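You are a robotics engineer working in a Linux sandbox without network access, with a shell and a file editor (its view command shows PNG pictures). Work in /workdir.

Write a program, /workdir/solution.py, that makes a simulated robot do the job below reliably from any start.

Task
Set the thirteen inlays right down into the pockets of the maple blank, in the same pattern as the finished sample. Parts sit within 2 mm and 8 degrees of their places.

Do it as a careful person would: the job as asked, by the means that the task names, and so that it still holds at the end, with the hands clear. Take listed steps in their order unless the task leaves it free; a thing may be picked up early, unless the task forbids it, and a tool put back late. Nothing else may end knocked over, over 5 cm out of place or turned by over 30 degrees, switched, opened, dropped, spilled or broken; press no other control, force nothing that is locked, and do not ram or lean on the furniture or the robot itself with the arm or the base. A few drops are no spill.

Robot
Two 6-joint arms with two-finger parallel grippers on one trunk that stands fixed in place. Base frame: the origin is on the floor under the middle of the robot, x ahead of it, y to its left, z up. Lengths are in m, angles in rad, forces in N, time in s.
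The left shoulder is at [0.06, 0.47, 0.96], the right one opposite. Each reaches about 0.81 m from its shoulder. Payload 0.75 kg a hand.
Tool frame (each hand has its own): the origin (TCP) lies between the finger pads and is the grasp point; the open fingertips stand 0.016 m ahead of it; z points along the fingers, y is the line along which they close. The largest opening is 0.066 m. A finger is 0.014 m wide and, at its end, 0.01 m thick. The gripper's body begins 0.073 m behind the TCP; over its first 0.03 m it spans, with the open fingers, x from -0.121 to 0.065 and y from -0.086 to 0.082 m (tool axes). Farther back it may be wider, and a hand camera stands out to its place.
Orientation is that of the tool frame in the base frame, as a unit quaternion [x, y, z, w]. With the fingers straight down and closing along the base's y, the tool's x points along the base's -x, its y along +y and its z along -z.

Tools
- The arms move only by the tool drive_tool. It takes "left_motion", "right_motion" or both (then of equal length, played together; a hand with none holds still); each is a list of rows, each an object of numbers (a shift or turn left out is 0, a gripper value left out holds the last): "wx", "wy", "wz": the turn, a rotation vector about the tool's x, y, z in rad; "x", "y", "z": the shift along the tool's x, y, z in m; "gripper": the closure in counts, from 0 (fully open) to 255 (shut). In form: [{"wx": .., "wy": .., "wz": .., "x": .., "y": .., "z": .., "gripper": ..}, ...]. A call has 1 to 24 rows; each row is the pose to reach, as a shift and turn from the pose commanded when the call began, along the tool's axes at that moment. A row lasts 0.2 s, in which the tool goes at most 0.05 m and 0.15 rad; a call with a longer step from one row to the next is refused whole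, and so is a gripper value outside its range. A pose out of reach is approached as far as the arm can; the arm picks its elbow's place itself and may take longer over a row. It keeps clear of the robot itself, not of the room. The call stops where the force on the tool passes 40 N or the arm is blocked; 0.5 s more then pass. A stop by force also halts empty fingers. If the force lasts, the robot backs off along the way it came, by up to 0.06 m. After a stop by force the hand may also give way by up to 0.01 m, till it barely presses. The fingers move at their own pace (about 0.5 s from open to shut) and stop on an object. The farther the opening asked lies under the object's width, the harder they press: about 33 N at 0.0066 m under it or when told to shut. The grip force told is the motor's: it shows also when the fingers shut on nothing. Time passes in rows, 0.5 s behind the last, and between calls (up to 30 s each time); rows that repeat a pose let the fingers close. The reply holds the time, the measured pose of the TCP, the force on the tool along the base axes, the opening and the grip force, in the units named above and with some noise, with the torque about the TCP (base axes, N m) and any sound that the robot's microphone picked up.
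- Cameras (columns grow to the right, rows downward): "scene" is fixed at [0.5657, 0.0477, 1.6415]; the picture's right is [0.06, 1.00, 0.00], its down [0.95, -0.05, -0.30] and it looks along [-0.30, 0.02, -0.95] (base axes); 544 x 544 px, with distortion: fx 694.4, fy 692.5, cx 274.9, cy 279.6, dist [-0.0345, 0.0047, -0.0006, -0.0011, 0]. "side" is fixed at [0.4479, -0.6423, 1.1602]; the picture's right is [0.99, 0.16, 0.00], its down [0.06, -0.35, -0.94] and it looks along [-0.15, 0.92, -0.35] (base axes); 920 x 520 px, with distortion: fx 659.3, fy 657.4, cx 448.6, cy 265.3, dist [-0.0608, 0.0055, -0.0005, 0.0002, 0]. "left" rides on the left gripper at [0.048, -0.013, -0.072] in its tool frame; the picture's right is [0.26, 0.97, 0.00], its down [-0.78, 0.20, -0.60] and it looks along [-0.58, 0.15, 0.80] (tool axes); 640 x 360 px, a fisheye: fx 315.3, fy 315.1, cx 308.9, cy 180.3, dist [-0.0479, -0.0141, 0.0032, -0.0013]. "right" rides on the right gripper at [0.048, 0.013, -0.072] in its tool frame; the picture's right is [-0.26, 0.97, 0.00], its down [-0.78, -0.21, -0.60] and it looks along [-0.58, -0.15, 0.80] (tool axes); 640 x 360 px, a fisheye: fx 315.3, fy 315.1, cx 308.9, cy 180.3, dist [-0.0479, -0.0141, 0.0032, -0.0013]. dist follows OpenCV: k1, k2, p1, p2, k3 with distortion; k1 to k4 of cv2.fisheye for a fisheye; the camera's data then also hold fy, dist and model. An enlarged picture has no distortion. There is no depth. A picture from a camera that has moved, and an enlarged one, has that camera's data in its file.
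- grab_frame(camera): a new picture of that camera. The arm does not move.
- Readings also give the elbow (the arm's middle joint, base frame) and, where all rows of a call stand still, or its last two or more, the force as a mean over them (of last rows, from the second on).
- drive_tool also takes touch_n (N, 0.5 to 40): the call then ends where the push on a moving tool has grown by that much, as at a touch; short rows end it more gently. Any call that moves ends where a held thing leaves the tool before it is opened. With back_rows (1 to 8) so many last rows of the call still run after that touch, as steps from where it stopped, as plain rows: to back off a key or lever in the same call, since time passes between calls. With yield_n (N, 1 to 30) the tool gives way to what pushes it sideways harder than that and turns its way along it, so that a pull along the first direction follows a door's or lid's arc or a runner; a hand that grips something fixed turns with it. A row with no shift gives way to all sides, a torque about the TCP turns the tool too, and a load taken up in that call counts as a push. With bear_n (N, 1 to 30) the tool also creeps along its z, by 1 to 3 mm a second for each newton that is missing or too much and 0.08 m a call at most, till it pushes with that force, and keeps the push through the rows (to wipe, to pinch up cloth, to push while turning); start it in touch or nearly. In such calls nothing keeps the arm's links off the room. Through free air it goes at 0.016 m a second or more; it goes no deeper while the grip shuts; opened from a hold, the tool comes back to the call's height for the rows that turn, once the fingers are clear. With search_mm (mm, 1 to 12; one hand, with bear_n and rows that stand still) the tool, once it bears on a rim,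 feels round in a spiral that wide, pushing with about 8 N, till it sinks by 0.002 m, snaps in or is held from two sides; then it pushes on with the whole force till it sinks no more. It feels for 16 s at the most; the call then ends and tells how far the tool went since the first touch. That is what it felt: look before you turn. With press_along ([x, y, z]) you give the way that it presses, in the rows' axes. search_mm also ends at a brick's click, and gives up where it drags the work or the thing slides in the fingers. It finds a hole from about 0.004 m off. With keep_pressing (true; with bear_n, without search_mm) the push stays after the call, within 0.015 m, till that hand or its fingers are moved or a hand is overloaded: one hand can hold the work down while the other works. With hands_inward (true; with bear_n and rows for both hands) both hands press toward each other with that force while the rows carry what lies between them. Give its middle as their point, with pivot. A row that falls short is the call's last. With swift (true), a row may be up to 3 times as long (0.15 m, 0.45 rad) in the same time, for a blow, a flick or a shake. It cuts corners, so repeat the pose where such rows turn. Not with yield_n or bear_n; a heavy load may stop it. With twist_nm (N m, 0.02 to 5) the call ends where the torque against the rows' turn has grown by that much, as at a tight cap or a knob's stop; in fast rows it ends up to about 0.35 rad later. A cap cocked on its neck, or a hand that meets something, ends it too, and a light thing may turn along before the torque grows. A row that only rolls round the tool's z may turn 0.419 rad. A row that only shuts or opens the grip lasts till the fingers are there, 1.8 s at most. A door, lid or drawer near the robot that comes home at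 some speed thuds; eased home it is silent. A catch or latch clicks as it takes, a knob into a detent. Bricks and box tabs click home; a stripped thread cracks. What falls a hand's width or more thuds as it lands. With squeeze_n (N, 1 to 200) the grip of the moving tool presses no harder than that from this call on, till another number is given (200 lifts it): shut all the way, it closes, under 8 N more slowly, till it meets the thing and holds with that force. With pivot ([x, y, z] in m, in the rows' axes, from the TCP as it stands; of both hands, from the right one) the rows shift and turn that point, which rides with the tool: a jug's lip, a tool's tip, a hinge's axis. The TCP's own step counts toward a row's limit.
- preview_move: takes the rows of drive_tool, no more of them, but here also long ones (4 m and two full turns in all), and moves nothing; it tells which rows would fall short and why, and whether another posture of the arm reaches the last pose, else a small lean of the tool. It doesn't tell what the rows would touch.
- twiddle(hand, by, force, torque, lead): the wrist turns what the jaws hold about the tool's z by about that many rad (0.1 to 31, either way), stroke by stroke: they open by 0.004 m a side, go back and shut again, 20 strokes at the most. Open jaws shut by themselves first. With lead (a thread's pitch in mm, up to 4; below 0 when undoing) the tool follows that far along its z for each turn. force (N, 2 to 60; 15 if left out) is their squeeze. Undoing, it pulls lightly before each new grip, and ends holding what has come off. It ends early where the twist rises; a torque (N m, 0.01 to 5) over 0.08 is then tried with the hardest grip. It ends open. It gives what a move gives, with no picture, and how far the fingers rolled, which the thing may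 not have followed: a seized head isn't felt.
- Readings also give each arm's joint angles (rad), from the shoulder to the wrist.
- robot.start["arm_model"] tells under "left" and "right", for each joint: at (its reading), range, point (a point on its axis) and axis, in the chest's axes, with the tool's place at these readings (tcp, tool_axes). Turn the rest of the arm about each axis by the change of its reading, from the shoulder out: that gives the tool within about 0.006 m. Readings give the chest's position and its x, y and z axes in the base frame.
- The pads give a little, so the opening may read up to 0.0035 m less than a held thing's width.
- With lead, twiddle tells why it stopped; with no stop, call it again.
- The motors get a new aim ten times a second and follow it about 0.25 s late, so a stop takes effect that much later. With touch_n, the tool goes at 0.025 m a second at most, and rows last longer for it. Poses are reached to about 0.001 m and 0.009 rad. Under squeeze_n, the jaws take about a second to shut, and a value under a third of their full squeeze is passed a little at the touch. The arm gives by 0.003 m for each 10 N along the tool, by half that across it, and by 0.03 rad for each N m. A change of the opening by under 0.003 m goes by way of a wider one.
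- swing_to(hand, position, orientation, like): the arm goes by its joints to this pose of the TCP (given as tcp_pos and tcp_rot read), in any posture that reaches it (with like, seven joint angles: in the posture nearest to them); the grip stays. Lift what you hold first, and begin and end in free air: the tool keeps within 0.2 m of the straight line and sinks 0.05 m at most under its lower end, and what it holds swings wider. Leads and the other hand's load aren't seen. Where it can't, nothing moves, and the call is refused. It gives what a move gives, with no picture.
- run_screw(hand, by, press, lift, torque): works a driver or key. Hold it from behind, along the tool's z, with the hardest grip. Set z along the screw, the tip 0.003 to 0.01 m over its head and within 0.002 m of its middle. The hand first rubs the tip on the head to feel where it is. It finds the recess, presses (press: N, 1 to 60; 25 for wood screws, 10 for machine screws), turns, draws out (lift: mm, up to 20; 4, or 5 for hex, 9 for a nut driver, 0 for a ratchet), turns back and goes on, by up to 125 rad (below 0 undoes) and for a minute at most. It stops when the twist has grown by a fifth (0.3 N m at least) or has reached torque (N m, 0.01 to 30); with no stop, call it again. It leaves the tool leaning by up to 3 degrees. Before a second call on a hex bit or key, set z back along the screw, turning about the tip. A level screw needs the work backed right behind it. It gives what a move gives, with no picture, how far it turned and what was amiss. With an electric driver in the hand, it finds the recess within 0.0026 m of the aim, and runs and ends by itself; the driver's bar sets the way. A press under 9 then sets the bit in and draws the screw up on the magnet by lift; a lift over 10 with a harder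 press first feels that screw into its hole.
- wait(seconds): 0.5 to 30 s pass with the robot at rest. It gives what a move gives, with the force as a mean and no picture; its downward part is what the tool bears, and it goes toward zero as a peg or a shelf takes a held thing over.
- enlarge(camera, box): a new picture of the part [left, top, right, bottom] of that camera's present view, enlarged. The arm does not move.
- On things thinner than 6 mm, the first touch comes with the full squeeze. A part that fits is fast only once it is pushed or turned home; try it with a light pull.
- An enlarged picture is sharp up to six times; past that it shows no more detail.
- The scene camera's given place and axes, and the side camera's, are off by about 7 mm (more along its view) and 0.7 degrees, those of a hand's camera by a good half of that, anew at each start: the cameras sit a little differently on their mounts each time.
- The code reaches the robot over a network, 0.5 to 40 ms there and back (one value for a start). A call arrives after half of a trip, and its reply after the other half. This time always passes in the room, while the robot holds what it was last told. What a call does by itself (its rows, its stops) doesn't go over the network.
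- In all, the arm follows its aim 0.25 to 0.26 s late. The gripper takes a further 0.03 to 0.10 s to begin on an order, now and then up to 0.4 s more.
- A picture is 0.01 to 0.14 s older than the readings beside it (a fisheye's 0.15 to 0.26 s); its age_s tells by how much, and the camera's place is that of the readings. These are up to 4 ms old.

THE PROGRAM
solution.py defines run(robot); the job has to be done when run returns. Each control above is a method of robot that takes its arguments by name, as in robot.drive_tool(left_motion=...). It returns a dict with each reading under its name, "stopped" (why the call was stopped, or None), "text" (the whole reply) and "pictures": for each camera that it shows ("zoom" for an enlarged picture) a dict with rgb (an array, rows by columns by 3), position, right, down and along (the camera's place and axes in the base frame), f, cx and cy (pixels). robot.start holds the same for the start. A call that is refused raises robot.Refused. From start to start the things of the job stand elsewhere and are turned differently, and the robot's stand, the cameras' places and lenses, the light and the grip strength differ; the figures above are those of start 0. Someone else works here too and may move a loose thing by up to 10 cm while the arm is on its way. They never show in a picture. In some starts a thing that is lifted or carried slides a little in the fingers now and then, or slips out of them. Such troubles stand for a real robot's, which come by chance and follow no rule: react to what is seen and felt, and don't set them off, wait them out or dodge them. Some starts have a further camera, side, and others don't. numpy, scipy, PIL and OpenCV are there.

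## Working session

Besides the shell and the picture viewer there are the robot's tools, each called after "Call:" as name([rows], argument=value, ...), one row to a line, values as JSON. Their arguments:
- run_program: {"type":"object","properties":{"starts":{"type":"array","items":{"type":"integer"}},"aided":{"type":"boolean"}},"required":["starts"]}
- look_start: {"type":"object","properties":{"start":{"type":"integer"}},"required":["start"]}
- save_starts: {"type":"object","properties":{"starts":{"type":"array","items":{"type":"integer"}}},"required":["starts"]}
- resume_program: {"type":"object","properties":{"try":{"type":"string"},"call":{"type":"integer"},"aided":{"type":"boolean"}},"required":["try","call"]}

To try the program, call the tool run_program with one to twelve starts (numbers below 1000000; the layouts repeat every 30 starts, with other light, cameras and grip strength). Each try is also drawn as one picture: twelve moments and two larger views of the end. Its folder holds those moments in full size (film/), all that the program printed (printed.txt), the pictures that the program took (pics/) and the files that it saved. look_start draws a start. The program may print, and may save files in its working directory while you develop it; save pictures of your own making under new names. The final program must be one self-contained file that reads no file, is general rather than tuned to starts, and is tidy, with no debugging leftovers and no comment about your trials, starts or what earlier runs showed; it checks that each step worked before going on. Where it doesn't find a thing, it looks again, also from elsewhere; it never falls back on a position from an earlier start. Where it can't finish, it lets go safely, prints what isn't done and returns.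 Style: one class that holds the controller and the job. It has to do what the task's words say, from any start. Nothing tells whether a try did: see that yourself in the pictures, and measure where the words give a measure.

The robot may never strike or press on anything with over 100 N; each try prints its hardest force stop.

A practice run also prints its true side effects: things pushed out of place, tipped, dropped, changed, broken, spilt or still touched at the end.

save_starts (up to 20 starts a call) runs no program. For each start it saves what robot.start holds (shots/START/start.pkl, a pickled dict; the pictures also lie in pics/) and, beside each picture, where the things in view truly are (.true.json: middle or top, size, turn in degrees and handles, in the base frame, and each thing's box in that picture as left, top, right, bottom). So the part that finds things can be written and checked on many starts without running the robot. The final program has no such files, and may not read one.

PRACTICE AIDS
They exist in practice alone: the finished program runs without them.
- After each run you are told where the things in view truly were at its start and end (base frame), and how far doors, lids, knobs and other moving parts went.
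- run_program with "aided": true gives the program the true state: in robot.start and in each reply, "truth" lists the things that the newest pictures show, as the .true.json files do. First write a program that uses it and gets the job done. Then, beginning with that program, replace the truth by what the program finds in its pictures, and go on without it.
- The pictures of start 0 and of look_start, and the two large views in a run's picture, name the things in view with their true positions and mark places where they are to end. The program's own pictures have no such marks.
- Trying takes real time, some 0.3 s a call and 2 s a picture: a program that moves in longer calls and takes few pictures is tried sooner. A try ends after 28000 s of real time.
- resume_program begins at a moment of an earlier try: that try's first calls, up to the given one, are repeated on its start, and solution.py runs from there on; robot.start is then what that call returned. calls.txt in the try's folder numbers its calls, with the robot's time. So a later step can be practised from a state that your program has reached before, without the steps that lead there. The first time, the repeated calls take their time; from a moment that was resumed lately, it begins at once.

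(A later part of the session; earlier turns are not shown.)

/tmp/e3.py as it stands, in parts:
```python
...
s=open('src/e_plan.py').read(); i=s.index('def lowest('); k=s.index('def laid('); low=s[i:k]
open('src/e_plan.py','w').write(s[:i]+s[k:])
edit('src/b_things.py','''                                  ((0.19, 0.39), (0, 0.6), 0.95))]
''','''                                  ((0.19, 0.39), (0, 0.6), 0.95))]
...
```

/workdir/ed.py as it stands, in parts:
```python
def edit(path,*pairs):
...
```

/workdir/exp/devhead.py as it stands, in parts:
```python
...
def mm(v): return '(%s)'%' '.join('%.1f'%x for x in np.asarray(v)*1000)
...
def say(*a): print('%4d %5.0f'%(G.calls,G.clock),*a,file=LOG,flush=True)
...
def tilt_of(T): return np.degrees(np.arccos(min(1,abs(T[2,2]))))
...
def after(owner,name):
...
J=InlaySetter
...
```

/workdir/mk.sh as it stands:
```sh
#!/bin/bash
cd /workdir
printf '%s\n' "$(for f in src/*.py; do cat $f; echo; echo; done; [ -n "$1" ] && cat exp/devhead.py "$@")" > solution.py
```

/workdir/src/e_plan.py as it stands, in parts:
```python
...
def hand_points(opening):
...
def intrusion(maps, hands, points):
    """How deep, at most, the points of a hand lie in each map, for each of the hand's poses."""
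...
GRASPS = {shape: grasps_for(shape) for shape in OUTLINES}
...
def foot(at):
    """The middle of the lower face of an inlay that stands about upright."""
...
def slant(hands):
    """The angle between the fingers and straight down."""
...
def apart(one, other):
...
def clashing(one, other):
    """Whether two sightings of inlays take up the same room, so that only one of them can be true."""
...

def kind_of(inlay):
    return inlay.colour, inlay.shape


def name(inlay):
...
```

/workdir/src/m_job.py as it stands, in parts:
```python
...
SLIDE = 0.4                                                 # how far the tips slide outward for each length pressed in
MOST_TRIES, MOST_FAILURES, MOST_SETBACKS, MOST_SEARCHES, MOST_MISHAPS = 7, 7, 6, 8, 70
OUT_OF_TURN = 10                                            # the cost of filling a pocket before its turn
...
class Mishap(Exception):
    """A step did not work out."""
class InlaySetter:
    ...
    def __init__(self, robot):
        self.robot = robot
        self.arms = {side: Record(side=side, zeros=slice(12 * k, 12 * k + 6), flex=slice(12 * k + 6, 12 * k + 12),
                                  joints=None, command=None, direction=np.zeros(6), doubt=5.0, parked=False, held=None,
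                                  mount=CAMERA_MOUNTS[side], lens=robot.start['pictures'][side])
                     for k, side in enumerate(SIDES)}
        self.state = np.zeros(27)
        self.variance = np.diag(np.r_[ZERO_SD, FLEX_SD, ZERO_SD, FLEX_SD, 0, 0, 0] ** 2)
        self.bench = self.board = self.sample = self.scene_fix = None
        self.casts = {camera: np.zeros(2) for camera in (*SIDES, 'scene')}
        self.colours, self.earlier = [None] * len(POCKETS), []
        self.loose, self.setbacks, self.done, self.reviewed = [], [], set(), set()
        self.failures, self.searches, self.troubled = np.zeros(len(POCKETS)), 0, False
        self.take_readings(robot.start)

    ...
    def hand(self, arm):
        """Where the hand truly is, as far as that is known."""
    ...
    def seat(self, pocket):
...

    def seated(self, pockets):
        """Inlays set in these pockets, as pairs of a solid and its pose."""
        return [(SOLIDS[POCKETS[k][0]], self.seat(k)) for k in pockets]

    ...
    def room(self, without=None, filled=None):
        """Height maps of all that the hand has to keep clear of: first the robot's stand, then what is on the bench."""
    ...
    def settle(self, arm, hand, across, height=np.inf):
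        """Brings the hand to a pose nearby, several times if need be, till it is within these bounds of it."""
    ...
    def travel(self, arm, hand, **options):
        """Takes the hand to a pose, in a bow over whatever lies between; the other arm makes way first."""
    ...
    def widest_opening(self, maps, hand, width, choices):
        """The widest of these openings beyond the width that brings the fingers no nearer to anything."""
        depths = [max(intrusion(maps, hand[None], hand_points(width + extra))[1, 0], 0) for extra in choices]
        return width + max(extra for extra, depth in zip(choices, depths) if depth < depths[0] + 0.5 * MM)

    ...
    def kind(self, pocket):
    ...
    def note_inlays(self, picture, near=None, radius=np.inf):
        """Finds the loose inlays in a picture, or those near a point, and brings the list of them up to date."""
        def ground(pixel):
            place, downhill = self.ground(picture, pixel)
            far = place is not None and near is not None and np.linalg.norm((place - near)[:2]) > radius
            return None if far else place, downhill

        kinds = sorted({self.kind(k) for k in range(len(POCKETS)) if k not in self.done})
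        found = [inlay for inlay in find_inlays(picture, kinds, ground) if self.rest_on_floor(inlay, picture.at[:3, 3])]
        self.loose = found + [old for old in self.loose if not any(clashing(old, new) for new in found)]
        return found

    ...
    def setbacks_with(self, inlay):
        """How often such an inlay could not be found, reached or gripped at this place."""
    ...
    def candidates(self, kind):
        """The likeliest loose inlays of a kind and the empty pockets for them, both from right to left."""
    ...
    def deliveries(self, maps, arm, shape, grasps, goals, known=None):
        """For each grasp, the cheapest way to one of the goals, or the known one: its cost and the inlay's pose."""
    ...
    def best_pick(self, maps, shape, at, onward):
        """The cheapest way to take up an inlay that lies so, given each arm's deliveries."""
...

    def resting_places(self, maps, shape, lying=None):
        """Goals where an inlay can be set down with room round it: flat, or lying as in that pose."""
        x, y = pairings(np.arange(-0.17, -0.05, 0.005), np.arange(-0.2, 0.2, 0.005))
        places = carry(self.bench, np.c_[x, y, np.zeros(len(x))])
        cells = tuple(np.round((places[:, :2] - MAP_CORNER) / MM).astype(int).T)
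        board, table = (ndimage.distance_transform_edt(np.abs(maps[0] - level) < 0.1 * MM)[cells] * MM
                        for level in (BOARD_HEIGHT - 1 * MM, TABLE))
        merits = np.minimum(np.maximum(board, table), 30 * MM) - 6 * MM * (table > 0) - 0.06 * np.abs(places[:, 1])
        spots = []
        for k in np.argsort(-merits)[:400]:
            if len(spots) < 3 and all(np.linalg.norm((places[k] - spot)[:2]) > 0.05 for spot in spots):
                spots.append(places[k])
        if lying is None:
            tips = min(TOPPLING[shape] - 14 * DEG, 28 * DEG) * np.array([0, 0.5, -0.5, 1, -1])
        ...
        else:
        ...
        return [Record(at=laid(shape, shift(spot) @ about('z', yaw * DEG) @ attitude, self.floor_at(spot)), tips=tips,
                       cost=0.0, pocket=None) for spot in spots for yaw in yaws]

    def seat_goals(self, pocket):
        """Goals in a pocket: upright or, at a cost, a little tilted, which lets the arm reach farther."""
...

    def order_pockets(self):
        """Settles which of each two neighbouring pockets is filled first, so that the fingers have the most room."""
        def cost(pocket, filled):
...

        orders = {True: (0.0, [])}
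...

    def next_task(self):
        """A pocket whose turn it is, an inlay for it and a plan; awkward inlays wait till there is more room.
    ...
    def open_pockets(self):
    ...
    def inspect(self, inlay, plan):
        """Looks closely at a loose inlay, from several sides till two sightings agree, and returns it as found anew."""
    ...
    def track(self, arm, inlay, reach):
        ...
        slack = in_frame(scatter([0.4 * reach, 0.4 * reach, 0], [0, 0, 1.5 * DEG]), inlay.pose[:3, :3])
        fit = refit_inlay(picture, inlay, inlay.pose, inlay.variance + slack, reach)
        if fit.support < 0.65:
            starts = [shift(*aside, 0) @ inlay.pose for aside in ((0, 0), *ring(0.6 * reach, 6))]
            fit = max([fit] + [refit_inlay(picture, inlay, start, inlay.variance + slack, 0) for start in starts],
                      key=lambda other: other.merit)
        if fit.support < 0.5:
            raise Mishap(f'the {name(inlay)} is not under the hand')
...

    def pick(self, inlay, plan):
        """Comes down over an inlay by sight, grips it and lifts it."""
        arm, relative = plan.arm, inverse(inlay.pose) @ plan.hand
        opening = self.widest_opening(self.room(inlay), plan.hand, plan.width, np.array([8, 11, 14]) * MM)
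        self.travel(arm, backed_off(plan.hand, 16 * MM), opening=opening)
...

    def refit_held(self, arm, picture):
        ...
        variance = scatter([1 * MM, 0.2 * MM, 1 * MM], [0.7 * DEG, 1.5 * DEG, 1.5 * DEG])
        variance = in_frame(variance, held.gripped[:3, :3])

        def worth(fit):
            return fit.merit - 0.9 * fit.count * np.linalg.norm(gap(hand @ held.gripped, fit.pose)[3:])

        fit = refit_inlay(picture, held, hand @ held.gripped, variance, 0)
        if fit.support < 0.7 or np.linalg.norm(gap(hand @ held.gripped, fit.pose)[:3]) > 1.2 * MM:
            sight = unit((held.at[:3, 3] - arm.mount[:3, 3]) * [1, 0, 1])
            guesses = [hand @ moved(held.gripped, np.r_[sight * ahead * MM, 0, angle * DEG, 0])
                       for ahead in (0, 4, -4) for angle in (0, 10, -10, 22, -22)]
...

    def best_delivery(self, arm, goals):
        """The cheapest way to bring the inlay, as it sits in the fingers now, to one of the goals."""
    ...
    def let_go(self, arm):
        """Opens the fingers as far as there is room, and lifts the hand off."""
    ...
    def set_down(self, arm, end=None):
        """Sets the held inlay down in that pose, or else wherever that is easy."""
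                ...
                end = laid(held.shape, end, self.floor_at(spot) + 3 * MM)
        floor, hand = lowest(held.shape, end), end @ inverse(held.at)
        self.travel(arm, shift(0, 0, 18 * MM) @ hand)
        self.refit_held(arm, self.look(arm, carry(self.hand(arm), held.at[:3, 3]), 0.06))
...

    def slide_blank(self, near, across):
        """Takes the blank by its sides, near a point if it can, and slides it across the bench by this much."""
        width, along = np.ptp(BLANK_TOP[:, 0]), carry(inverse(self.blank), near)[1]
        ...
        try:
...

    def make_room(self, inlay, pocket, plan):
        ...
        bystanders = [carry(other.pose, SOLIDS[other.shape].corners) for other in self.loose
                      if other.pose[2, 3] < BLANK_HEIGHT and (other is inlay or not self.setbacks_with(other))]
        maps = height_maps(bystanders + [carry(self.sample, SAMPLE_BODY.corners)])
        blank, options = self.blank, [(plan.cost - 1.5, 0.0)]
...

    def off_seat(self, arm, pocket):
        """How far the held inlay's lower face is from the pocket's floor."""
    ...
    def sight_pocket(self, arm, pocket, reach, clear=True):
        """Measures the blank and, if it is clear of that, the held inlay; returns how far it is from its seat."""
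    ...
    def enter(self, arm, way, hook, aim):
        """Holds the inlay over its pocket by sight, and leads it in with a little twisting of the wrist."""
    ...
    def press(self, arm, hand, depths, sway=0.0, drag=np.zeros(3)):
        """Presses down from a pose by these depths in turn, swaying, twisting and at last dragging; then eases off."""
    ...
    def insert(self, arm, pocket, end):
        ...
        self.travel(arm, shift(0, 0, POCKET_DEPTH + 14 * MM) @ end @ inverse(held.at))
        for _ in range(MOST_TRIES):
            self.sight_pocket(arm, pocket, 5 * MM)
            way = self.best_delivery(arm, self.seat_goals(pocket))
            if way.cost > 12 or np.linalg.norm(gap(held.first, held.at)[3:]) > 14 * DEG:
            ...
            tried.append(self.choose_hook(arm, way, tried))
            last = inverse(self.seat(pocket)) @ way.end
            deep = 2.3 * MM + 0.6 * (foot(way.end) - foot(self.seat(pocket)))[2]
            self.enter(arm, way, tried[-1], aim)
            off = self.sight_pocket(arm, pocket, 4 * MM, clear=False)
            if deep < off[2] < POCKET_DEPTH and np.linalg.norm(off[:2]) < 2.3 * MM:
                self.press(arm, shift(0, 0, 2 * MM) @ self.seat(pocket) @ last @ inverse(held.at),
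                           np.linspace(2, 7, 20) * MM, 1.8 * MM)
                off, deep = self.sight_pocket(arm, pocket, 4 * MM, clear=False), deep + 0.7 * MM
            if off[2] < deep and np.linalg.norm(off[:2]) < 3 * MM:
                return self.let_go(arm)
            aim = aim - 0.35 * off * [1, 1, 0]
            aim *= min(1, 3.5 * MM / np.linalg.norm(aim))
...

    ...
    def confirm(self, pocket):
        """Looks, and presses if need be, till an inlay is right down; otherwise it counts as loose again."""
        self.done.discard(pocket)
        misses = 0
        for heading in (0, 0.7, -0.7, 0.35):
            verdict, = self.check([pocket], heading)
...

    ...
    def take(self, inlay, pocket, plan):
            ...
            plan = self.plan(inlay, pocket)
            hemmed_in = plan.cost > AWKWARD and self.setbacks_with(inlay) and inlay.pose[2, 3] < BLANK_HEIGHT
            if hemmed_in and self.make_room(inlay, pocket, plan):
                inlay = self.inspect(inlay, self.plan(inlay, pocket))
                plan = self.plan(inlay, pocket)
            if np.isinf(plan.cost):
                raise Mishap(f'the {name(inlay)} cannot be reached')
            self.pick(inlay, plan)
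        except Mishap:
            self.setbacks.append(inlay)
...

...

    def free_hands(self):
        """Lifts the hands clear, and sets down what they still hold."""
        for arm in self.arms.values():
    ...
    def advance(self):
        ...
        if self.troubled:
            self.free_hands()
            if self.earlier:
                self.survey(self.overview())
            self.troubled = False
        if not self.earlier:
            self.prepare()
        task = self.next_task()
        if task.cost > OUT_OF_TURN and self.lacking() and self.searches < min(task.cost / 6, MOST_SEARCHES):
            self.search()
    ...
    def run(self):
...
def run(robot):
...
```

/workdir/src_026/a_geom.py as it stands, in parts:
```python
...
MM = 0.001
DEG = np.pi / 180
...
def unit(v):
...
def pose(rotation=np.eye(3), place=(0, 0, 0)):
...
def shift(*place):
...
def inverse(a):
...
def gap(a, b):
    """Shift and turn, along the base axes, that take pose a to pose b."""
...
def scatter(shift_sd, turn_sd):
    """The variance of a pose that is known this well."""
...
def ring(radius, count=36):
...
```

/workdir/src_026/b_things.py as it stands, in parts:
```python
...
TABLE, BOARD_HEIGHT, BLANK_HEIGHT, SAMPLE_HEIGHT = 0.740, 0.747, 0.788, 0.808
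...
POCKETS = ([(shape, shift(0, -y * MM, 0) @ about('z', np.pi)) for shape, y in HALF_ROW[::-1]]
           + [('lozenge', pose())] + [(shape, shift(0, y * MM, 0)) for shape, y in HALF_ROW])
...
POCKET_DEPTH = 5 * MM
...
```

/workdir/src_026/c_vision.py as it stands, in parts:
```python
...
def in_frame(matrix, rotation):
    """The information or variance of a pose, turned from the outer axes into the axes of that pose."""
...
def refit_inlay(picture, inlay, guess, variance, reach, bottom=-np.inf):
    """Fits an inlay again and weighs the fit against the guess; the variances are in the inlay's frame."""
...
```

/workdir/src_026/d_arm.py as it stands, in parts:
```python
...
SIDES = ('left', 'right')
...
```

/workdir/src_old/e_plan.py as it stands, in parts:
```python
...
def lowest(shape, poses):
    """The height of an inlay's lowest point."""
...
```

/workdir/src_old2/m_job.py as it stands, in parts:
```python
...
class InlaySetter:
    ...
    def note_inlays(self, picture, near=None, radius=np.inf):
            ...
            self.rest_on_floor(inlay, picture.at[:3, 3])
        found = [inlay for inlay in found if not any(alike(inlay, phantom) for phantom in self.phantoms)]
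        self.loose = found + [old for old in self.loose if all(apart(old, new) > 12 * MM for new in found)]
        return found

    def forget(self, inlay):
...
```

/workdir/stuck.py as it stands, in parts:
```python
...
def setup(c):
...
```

```bash
cd /workdir; cat > stuck2.py <<'EOF'
from stuck import *
def one(c):
    try: j,x=setup(c)
    except Exception as e: return str(e)
    def free(x):
        n=len(GRASPS[x.shape].costs); f={s:Record(costs=np.zeros(n),goals=[None]*n,poses=np.zeros((n,4,4))) for s in SIDES}
        return j.best_pick(j.room(x),x.shape,x.pose,f).cost
    def clearing(x):
        maps=j.room(x); goals=j.resting_places(maps,x.shape)
        return j.best_pick(maps,x.shape,x.pose,{s:j.deliveries(maps,a,x.shape,GRASPS[x.shape],goals) for s,a in j.arms.items()}).cost
    out=[c.run[1:3],c.run[9:],str(c.pic),c.kind[1],'x%.0f t%.0f'%(x.pose[0,3]*1e3,np.degrees(np.arccos(abs(x.pose[2,2])))),'plan',c.cost,'free %.1f clear %.1f'%(free(x),clearing(x))]
    near=[k for k in j.done if np.linalg.norm(j.seat(k)[:3,3]-x.pose[:3,3])<35*MM]
    for k in near:
        j.done.remove(k); out.append('| -%d: %.1f %.1f out %.1f'%(k,free(x),clearing(x),clearing(Record(shape=POCKETS[k][0],pose=j.seat(k))))); j.done.add(k)
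    return ' '.join(out+[c.res[-12:]])
if __name__=='__main__':
    with mp.Pool(2) as pool:
        for r in pool.imap(one,[c for c in cases if float(c.cost)>2]): print(r,flush=True)
EOF
OMP_NUM_THREADS=1 OPENBLAS_NUM_THREADS=1 timeout 575 python3 stuck2.py
```

```text
22 188 94 bar x605 t14 plan 2.4 free 0.9 clear 1.7 ok
23 223 107 dot x553 t42 plan 2.6 free 1.1 clear 1.2 | -4: 0.2 0.2 out 0.9 ok
27 292 111 bar x602 t14 plan 4.7 free 1.3 clear 2.0 measured one
27 292 118 bar x592 t37 plan inf free 1.3 clear 3.2 t be reached
27 292 121 bar x605 t28 plan inf free 3.4 clear 3.8 t be reached
27 292 125 bar x607 t31 plan 11.0 free 3.7 clear 5.4 ok
28 296 118 arrow x454 t53 plan 6.8 free 2.8 clear 5.6 | -1: 1.2 1.5 out 0.4  they should
28 298 154 diamond x592 t23 plan 2.3 free 0.6 clear 0.7 | -8: 0.6 0.7 out 4.1 | -10: 0.6 0.7 out 4.6  they should
28 307 159 dot x602 t40 plan 2.9 free 0.9 clear 1.2 | -10: 0.9 1.2 out 3.7 | -12: 0.6 0.6 out 2.6 measured one
28 307 184 dot x601 t59 plan 8.1 free 4.2 clear 6.4 | -10: 2.7 6.4 out 3.5 | -12: 1.3 2.6 out 2.6 measured one
28 307 200 dot x606 t55 plan 11.3 free 4.8 clear 9.6 | -10: 4.3 9.6 out 3.7 | -12: 2.1 2.7 out 3.8  they should
28 307 206 dot x608 t54 plan inf free 6.2 clear inf | -10: 4.9 inf out 4.3 | -12: 1.0 2.7 out 2.6 t be reached
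28 307 220 dot x610 t90 plan 8.6 free 4.2 clear inf | -10: 4.2 8.2 out 3.5 | -12: 1.2 2.6 out 3.0 der the hand
28 307 226 dot x608 t49 plan 9.4 free 8.9 clear 9.3 | -10: 5.3 9.3 out 3.7 | -12: 1.1 2.9 out 2.6  they should
28 307 248 arrow x609 t40 plan 5.5 free 2.4 clear 2.5 | -11: 1.4 1.4 out 1.2 ok
28 314 95 dot x598 t23 plan 2.5 free 0.9 clear 1.0 | -6: 0.9 1.0 out 2.5 | -8: 0.2 0.4 out 7.4 der the hand
28 314 151 dot x600 t31 plan 3.4 free 1.3 clear 1.4 | -6: 1.3 1.4 out 2.9 | -8: 0.2 0.5 out 4.4 ok
28 314 165 dot x599 t41 plan 3.7 free 1.7 clear 1.8 | -6: 1.7 1.8 out 3.4 | -8: 0.2 0.4 out 7.6  they should
28 314 202 dot x599 t43 plan 3.3 free 1.2 clear 1.4 | -6: 1.2 1.4 out 3.4 | -8: 0.2 0.3 out 4.5 ok
28 314 209 dot x600 t60 plan 6.4 free 4.8 clear 4.9 | -6: 2.1 2.3 out 3.0 | -8: 0.5 0.7 out 4.1  they should
28 314 226 dot x600 t58 plan 6.8 free 5.7 clear 5.9 | -6: 5.7 5.9 out 3.3 | -8: 0.9 1.1 out 4.1  they should
28 314 232 dot x601 t68 plan inf free 8.1 clear inf | -6: 8.1 inf out 2.5 | -8: 3.6 4.2 out 3.2 t be reached
28 314 244 dot x601 t67 plan inf free inf clear inf | -6: inf inf out 1.6 | -8: 3.5 3.9 out 3.5 t be reached
```

```bash
cd /workdir; cp -r src src_028; cat ed.py; cat > /tmp/e1.py <<'EOF'
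from ed import edit
edit('src/m_job.py',
"""MOST_TRIES, MOST_FAILURES, MOST_SETBACKS, MOST_SEARCHES, MOST_MISHAPS = 7, 7, 6, 8, 70""",
"""MOST_TRIES, MOST_FAILURES, MOST_SETBACKS, MOST_SEARCHES, MOST_MISHAPS = 7, 7, 8, 8, 70""",
"""        self.failures, self.searches, self.troubled = np.zeros(len(POCKETS)), 0, False
""",
"""        self.failures, self.searches, self.troubled, self.unchecked = np.zeros(len(POCKETS)), 0, False, None
""",
"""    def seated(self, pockets):
""",
"""    def set_inlay(self, pocket):
        return Record(colour=self.colours[pocket], shape=POCKETS[pocket][0], pose=self.seat(pocket),
                      variance=scatter(1 * MM, 0.5 * DEG))

    def seated(self, pockets):
""",
"""        depths = [max(intrusion(maps, hand[None], hand_points(width + extra))[1, 0], 0) for extra in choices]
""",
"""        depths = [intrusion(maps, hand[None], hand_points(width + extra))[:2].clip(0).sum() for extra in choices]
""",
"""        self.loose = found + [old for old in self.loose if not any(clashing(old, new) for new in found)]
""",
"""        found = [inlay for inlay in found
                 if not any(self.colours[k] == inlay.colour and clashing(self.set_inlay(k), inlay) for k in self.done)]
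        self.loose = found + [old for old in self.loose if not any(clashing(old, new) for new in found)]
""",
"""    def resting_places(self, maps, shape, lying=None):
""",
"""    def resting_places(self, maps, shape, lying=None, cost=0.0):
""",
"""                       cost=0.0, pocket=None) for spot in spots for yaw in yaws]
""",
"""                       cost=cost, pocket=None) for spot in spots for yaw in yaws]
""",
"""    def order_pockets(self):
""",
"""    def clearing(self, inlay):
        \"\"\"How to take an inlay up and lay it aside: flat or, at a cost, as it lies.\"\"\"
        shape, maps = inlay.shape, self.room(inlay)
        goals = self.resting_places(maps, shape) + self.resting_places(maps, shape, inlay.pose, 3)
        onward = {side: self.deliveries(maps, arm, shape, GRASPS[shape], goals) for side, arm in self.arms.items()}
        return self.best_pick(maps, shape, inlay.pose, onward)

    def blocking_neighbour(self, inlay):
        \"\"\"The pocket whose inlay has to come out again to free one that has strayed next to it, if there is one.\"\"\"
        done, options = self.done, [(self.clearing(inlay).cost + self.setbacks_with(inlay) - 1.5, None)]
        for k in done:
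            if options[0][0] > 0 and apart(self.set_inlay(k), inlay) < 35 * MM:
                self.done = done - {k}
                options.append((self.clearing(inlay).cost + 0.3 * self.clearing(self.set_inlay(k)).cost, k))
        self.done = done
        return min(options, key=lambda option: option[0])[1]

    def order_pockets(self):
""",
"""        fit = refit_inlay(picture, inlay, inlay.pose, inlay.variance + slack, reach)
        if fit.support < 0.65:
            starts = [shift(*aside, 0) @ inlay.pose for aside in ((0, 0), *ring(0.6 * reach, 6))]
            fit = max([fit] + [refit_inlay(picture, inlay, start, inlay.variance + slack, 0) for start in starts],
                      key=lambda other: other.merit)
""",
"""        variance, bottom = inlay.variance + slack, BLANK_HEIGHT - 1 * MM if on_blank(inlay) else -np.inf
        fit = refit_inlay(picture, inlay, inlay.pose, variance, reach, bottom)
        if fit.support < 0.65:
            starts = [shift(*aside, 0) @ inlay.pose for aside in ((0, 0), *ring(0.6 * reach, 6))]
            fit = max([fit] + [refit_inlay(picture, inlay, start, variance, 0, bottom) for start in starts],
                      key=lambda other: other.merit)
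""",
"""        variance = in_frame(variance, held.gripped[:3, :3])

        def worth(fit):
            return fit.merit - 0.9 * fit.count * np.linalg.norm(gap(hand @ held.gripped, fit.pose)[3:])
""",
"""        variance = in_frame(variance, held.gripped[:3, :3])
        sight = unit((held.at[:3, 3] - arm.mount[:3, 3]) * [1, 0, 1])

        def worth(fit):
            \"\"\"A fit's merit less a price for turning and, as a dot's size tells little, for a dot's depth.\"\"\"
            change = gap(held.gripped, inverse(hand) @ fit.pose)
            depth = abs(change[:3] @ sight) * (held.shape == 'dot')
            return fit.merit - fit.count * (0.9 * np.linalg.norm(change[3:]) + 50 * depth)
""",
"""            sight = unit((held.at[:3, 3] - arm.mount[:3, 3]) * [1, 0, 1])
            guesses""",
"""            guesses""",
"""        floor, hand = lowest(held.shape, end), end @ inverse(held.at)
""",
"""        floor, hand, self.unchecked = lowest(held.shape, end), end @ inverse(held.at), None
""",
"""    def slide_blank(self, near, across):
""",
"""    def lay_aside(self, inlay):
        plan = self.clearing(inlay)
        self.pick(inlay, plan)
        self.set_down(plan.arm, plan.end)

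    def slide_blank(self, near, across):
""",
"""        arm, relative = plan.arm, inverse(inlay.pose) @ plan.hand
""",
"""        if np.isinf(plan.cost):
            raise Mishap(f'the {name(inlay)} cannot be reached')
        arm, relative = plan.arm, inverse(inlay.pose) @ plan.hand
""",
"""            if np.isinf(plan.cost):
                raise Mishap(f'the {name(inlay)} cannot be reached')
            self.pick(inlay, plan)
""",
"""            self.pick(inlay, plan)
""",
"""                      if other.pose[2, 3] < BLANK_HEIGHT and (other is inlay or not self.setbacks_with(other))]
""",
"""                      if not on_blank(other) and (other is inlay or not self.setbacks_with(other))]
""",
"""self.setbacks_with(inlay) and inlay.pose[2, 3] < BLANK_HEIGHT
""",
"""self.setbacks_with(inlay) and not on_blank(inlay)
""",
"""        for _ in range(MOST_TRIES):
            self.sight_pocket(arm, pocket, 5 * MM)
""",
"""        for leeway in np.minimum(1.3 + 0.5 * np.arange(MOST_TRIES), 3) * MM:
            self.sight_pocket(arm, pocket, 5 * MM)
""",
"""            last = inverse(self.seat(pocket)) @ way.end
            deep = 2.3 * MM + 0.6 * (foot(way.end) - foot(self.seat(pocket)))[2]
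            self.enter(arm, way, tried[-1], aim)
            off = self.sight_pocket(arm, pocket, 4 * MM, clear=False)
            if deep < off[2] < POCKET_DEPTH and np.linalg.norm(off[:2]) < 2.3 * MM:
                self.press(arm, shift(0, 0, 2 * MM) @ self.seat(pocket) @ last @ inverse(held.at),
                           np.linspace(2, 7, 20) * MM, 1.8 * MM)
                off, deep = self.sight_pocket(arm, pocket, 4 * MM, clear=False), deep + 0.7 * MM
            if off[2] < deep and np.linalg.norm(off[:2]) < 3 * MM:
                return self.let_go(arm)
""",
"""            last, self.unchecked = inverse(self.seat(pocket)) @ way.end, pocket
            deep = 1.7 * MM + 0.6 * (foot(way.end) - foot(self.seat(pocket)))[2]
            self.enter(arm, way, tried[-1], aim)
            off = self.sight_pocket(arm, pocket, 4 * MM, clear=False)
            aside, slid = np.linalg.norm(off[:2]), np.linalg.norm(gap(held.first, held.at)[:3])
            if (off[2] > deep or aside > 1.3 * MM or slid > 2.5 * MM) and off[2] < POCKET_DEPTH and aside < 2.3 * MM:
                self.press(arm, shift(0, 0, 2 * MM) @ self.seat(pocket) @ last @ inverse(held.at),
                           np.linspace(2, 7, 20) * MM, 1.8 * MM)
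                off, deep = self.sight_pocket(arm, pocket, 4 * MM, clear=False), deep + 1.3 * MM
            if off[2] < deep and np.linalg.norm(off[:2]) < leeway:
                return self.let_go(arm)
""",
"""        self.done.discard(pocket)
        misses = 0
""",
"""        self.done.discard(pocket)
        misses, self.unchecked = 0, None
""",
"""    def free_hands(self):
""",
"""    def stray(self):
        \"\"\"A loose inlay that lies on the blank and is worth a try, if there is one.\"\"\"
        return next((inlay for k in self.open_pockets() for inlay in self.candidates(self.kind(k))[0]
                     if on_blank(inlay) and self.setbacks_with(inlay) < MOST_SETBACKS / 2), None)

    def clear_blank(self, inlay):
        \"\"\"Takes a stray inlay off the blank; a neighbour that hems it in is taken out first.\"\"\"
        try:
            inlay = self.inspect(inlay, self.clearing(inlay))
            pocket = self.blocking_neighbour(inlay)
            if pocket is not None:
                self.done.remove(pocket)
                self.unchecked = pocket
                self.lay_aside(self.set_inlay(pocket))
                inlay = self.inspect(inlay, self.clearing(inlay))
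            self.lay_aside(inlay)
        except Mishap:
            self.setbacks.append(inlay)
            raise

    def free_hands(self):
""",
"""            self.free_hands()
            if self.earlier:
""",
"""            self.free_hands()
            if self.unchecked is not None:
                self.confirm(self.unchecked)
            if self.earlier:
""",
"""        task = self.next_task()
        if task.cost""",
"""        if self.stray():
            self.clear_blank(self.stray())
            return True
        task = self.next_task()
        if task.cost""",
)
edit('src/e_plan.py',
"""def kind_of(inlay):
""",
"""def on_blank(inlay):
    return inlay.pose[2, 3] > BLANK_HEIGHT


def kind_of(inlay):
""")
EOF
PYTHONPATH=. python3 /tmp/e1.py; awk 'length>120' src/*.py; cat exp/behind.py
```

```text
def edit(path,*pairs):
    s=open('/workdir/'+path).read()
    for a,b in zip(pairs[::2],pairs[1::2]):
        if isinstance(a,tuple):
            i=s.index(a[0]); k=s.index(a[1],i+1) if a[1] else len(s); s=s[:i]+b+s[k:]
        else:
            assert s.count(a)==1,(s.count(a),a); s=s.replace(a,b)
    open('/workdir/'+path,'w').write(s)
# experiment: a full job in which one inlay is let fall behind the blank
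_slide=J.slide_blank
def slide_blank(s,near,across):
    b=s.blank; say('SLIDE',mm([across]),'from',twist(b)[[0,1,5]]); print('SLIDE',mm([across]))
    _slide(s,near,across); say('SLID',show(gap(b,s.blank))); print('SLID',show(gap(b,s.blank)))
J.slide_blank=slide_blank
_insert=J.insert
def insert(s,arm,k,end):
    if not hasattr(G,'rng'):
        G.rng=np.random.default_rng(int(abs(s.robot.start['left_tcp_pos'][0])*1e5)); G.when=int(G.rng.integers(3,12))
    if len(s.done)<G.when: return _insert(s,arm,k,end)
    G.when=99
    want=shift(G.rng.uniform(.036,.05),0,0.012)@s.seat(k)
    hands=np.array([leaning(want[:3,3],h,l) for h,l in zip(HEADINGS,LEANS)]); c=s.rate(s.room(),arm,hands,np.full(len(hands),arm.held.width),.01)+np.array([np.linalg.norm(gap(s.hand(arm),h)[3:]) for h in hands])
    s.travel(arm,hands[c.argmin()]); say('DROPPING',s.kind(k),k,mm(s.hand(arm)[:3,3]),c.min()); s.let_go(arm)
    raise Mishap('dropped on purpose')
J.insert=insert
```

```bash
cd /workdir; cat > exp/lean.py <<'EOF'
# experiment: a full job in which some inlays are let go askew over their pockets
_insert=J.insert
def insert(s,arm,k,end):
    if not hasattr(G,'rng'):
        G.rng=np.random.default_rng(int(abs(s.robot.start['left_tcp_pos'][0])*1e5)); G.spoilt=set()
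    first=k not in G.spoilt; G.spoilt.add(k); held=arm.held
    if not first or G.rng.random()>(0.8 if held.shape=='dot' else 0.1): return _insert(s,arm,k,end)
    s.travel(arm, shift(0, 0, POCKET_DEPTH + 14 * MM) @ end @ inverse(held.at)); s.sight_pocket(arm,k,5*MM)
    way=s.best_delivery(arm,s.seat_goals(k)); a=G.rng.uniform(0,6.28); r=G.rng.uniform(1.8,3.2)*MM
    hand=shift(r*np.cos(a),r*np.sin(a),5.5*MM)@way.end@inverse(held.at)
    s.settle(arm,shift(0,0,3*MM)@hand,1*MM); s.settle(arm,hand,1*MM)
    say('ASKEW',s.kind(k),k,mm(s.off_seat(arm,k))); print('A%d'%G.calls,held.shape,k); s.let_go(arm)
J.insert=insert
@after(J,'blocking_neighbour')
def _(k,s,inlay): say('NEIGHBOUR',k); (k is not None) and print('N%d'%G.calls,k)
EOF
cat >> exp/devhead.py <<'EOF'
@after(J,'clearing')
def _(p,s,inlay): say('clearing',inlay.shape,mm(inlay.pose[:3,3]),'t%.0f'%tilt_of(inlay.pose),'cost %.1f'%p.cost,*((p.arm.side,'w%.0f'%(p.width*1e3),'slant %.0f'%(slant(p.hand)/DEG),'roll %.0f'%np.degrees(np.arcsin(p.hand[2,1])),'t%.0f'%tilt_of(p.end)) if np.isfinite(p.cost) else ()))
EOF
./mk.sh exp/lean.py; python3 lint.py 2>&1 | tail; cat > /tmp/t.py <<'EOF'
import sys; sys.path.insert(0,'/workdir')
from stuck import *
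for c in [c for c in cases if (c.run[9:],c.pic) in (('314',209),('314',244),('307',206),('296',118),('292',121))]:
    j,x=setup(c); t=time.time(); print(c.run,c.pic,j.stray() is not None,'%.1f'%j.clearing(x).cost,'%.0fs'%(time.time()-t),j.blocking_neighbour(x),'%.0fs'%(time.time()-t))
EOF
OMP_NUM_THREADS=1 python3 /tmp/t.py
```

```text
unused local o in _
unused local p in _
unused local o in _
unused local s in note
unused local s in _
unused local s in _
unused local inlay in _
unused globals ['FINGER_SECTIONS', 'PAD_THICKNESS', 'POCKET_PLAY', '_', 'attitudes', 'functools', 'grasps_for', 'hooks_for', 'os', 'run', 'taper']
unknown attrs set() unused {'run', '__init__'}
long lines [(2164, 134), (2168, 208), (2171, 158), (2184, 321), (2186, 147), (2188, 130), (2209, 134), (2213, 238), (2220, 128), (2226, 322), (2231, 198), (2239, 211), (2242, 178), (2244, 209), (2250, 341), (2269, 285)]
027_start292 121 True 3.8 2s None 4s
028_start296 118 True 5.6 3s 1 12s
028_start307 206 True 10.5 2s 12 11s
028_start314 209 True 4.9 2s 8 12s
028_start314 244 True inf 2s 8 13s
```

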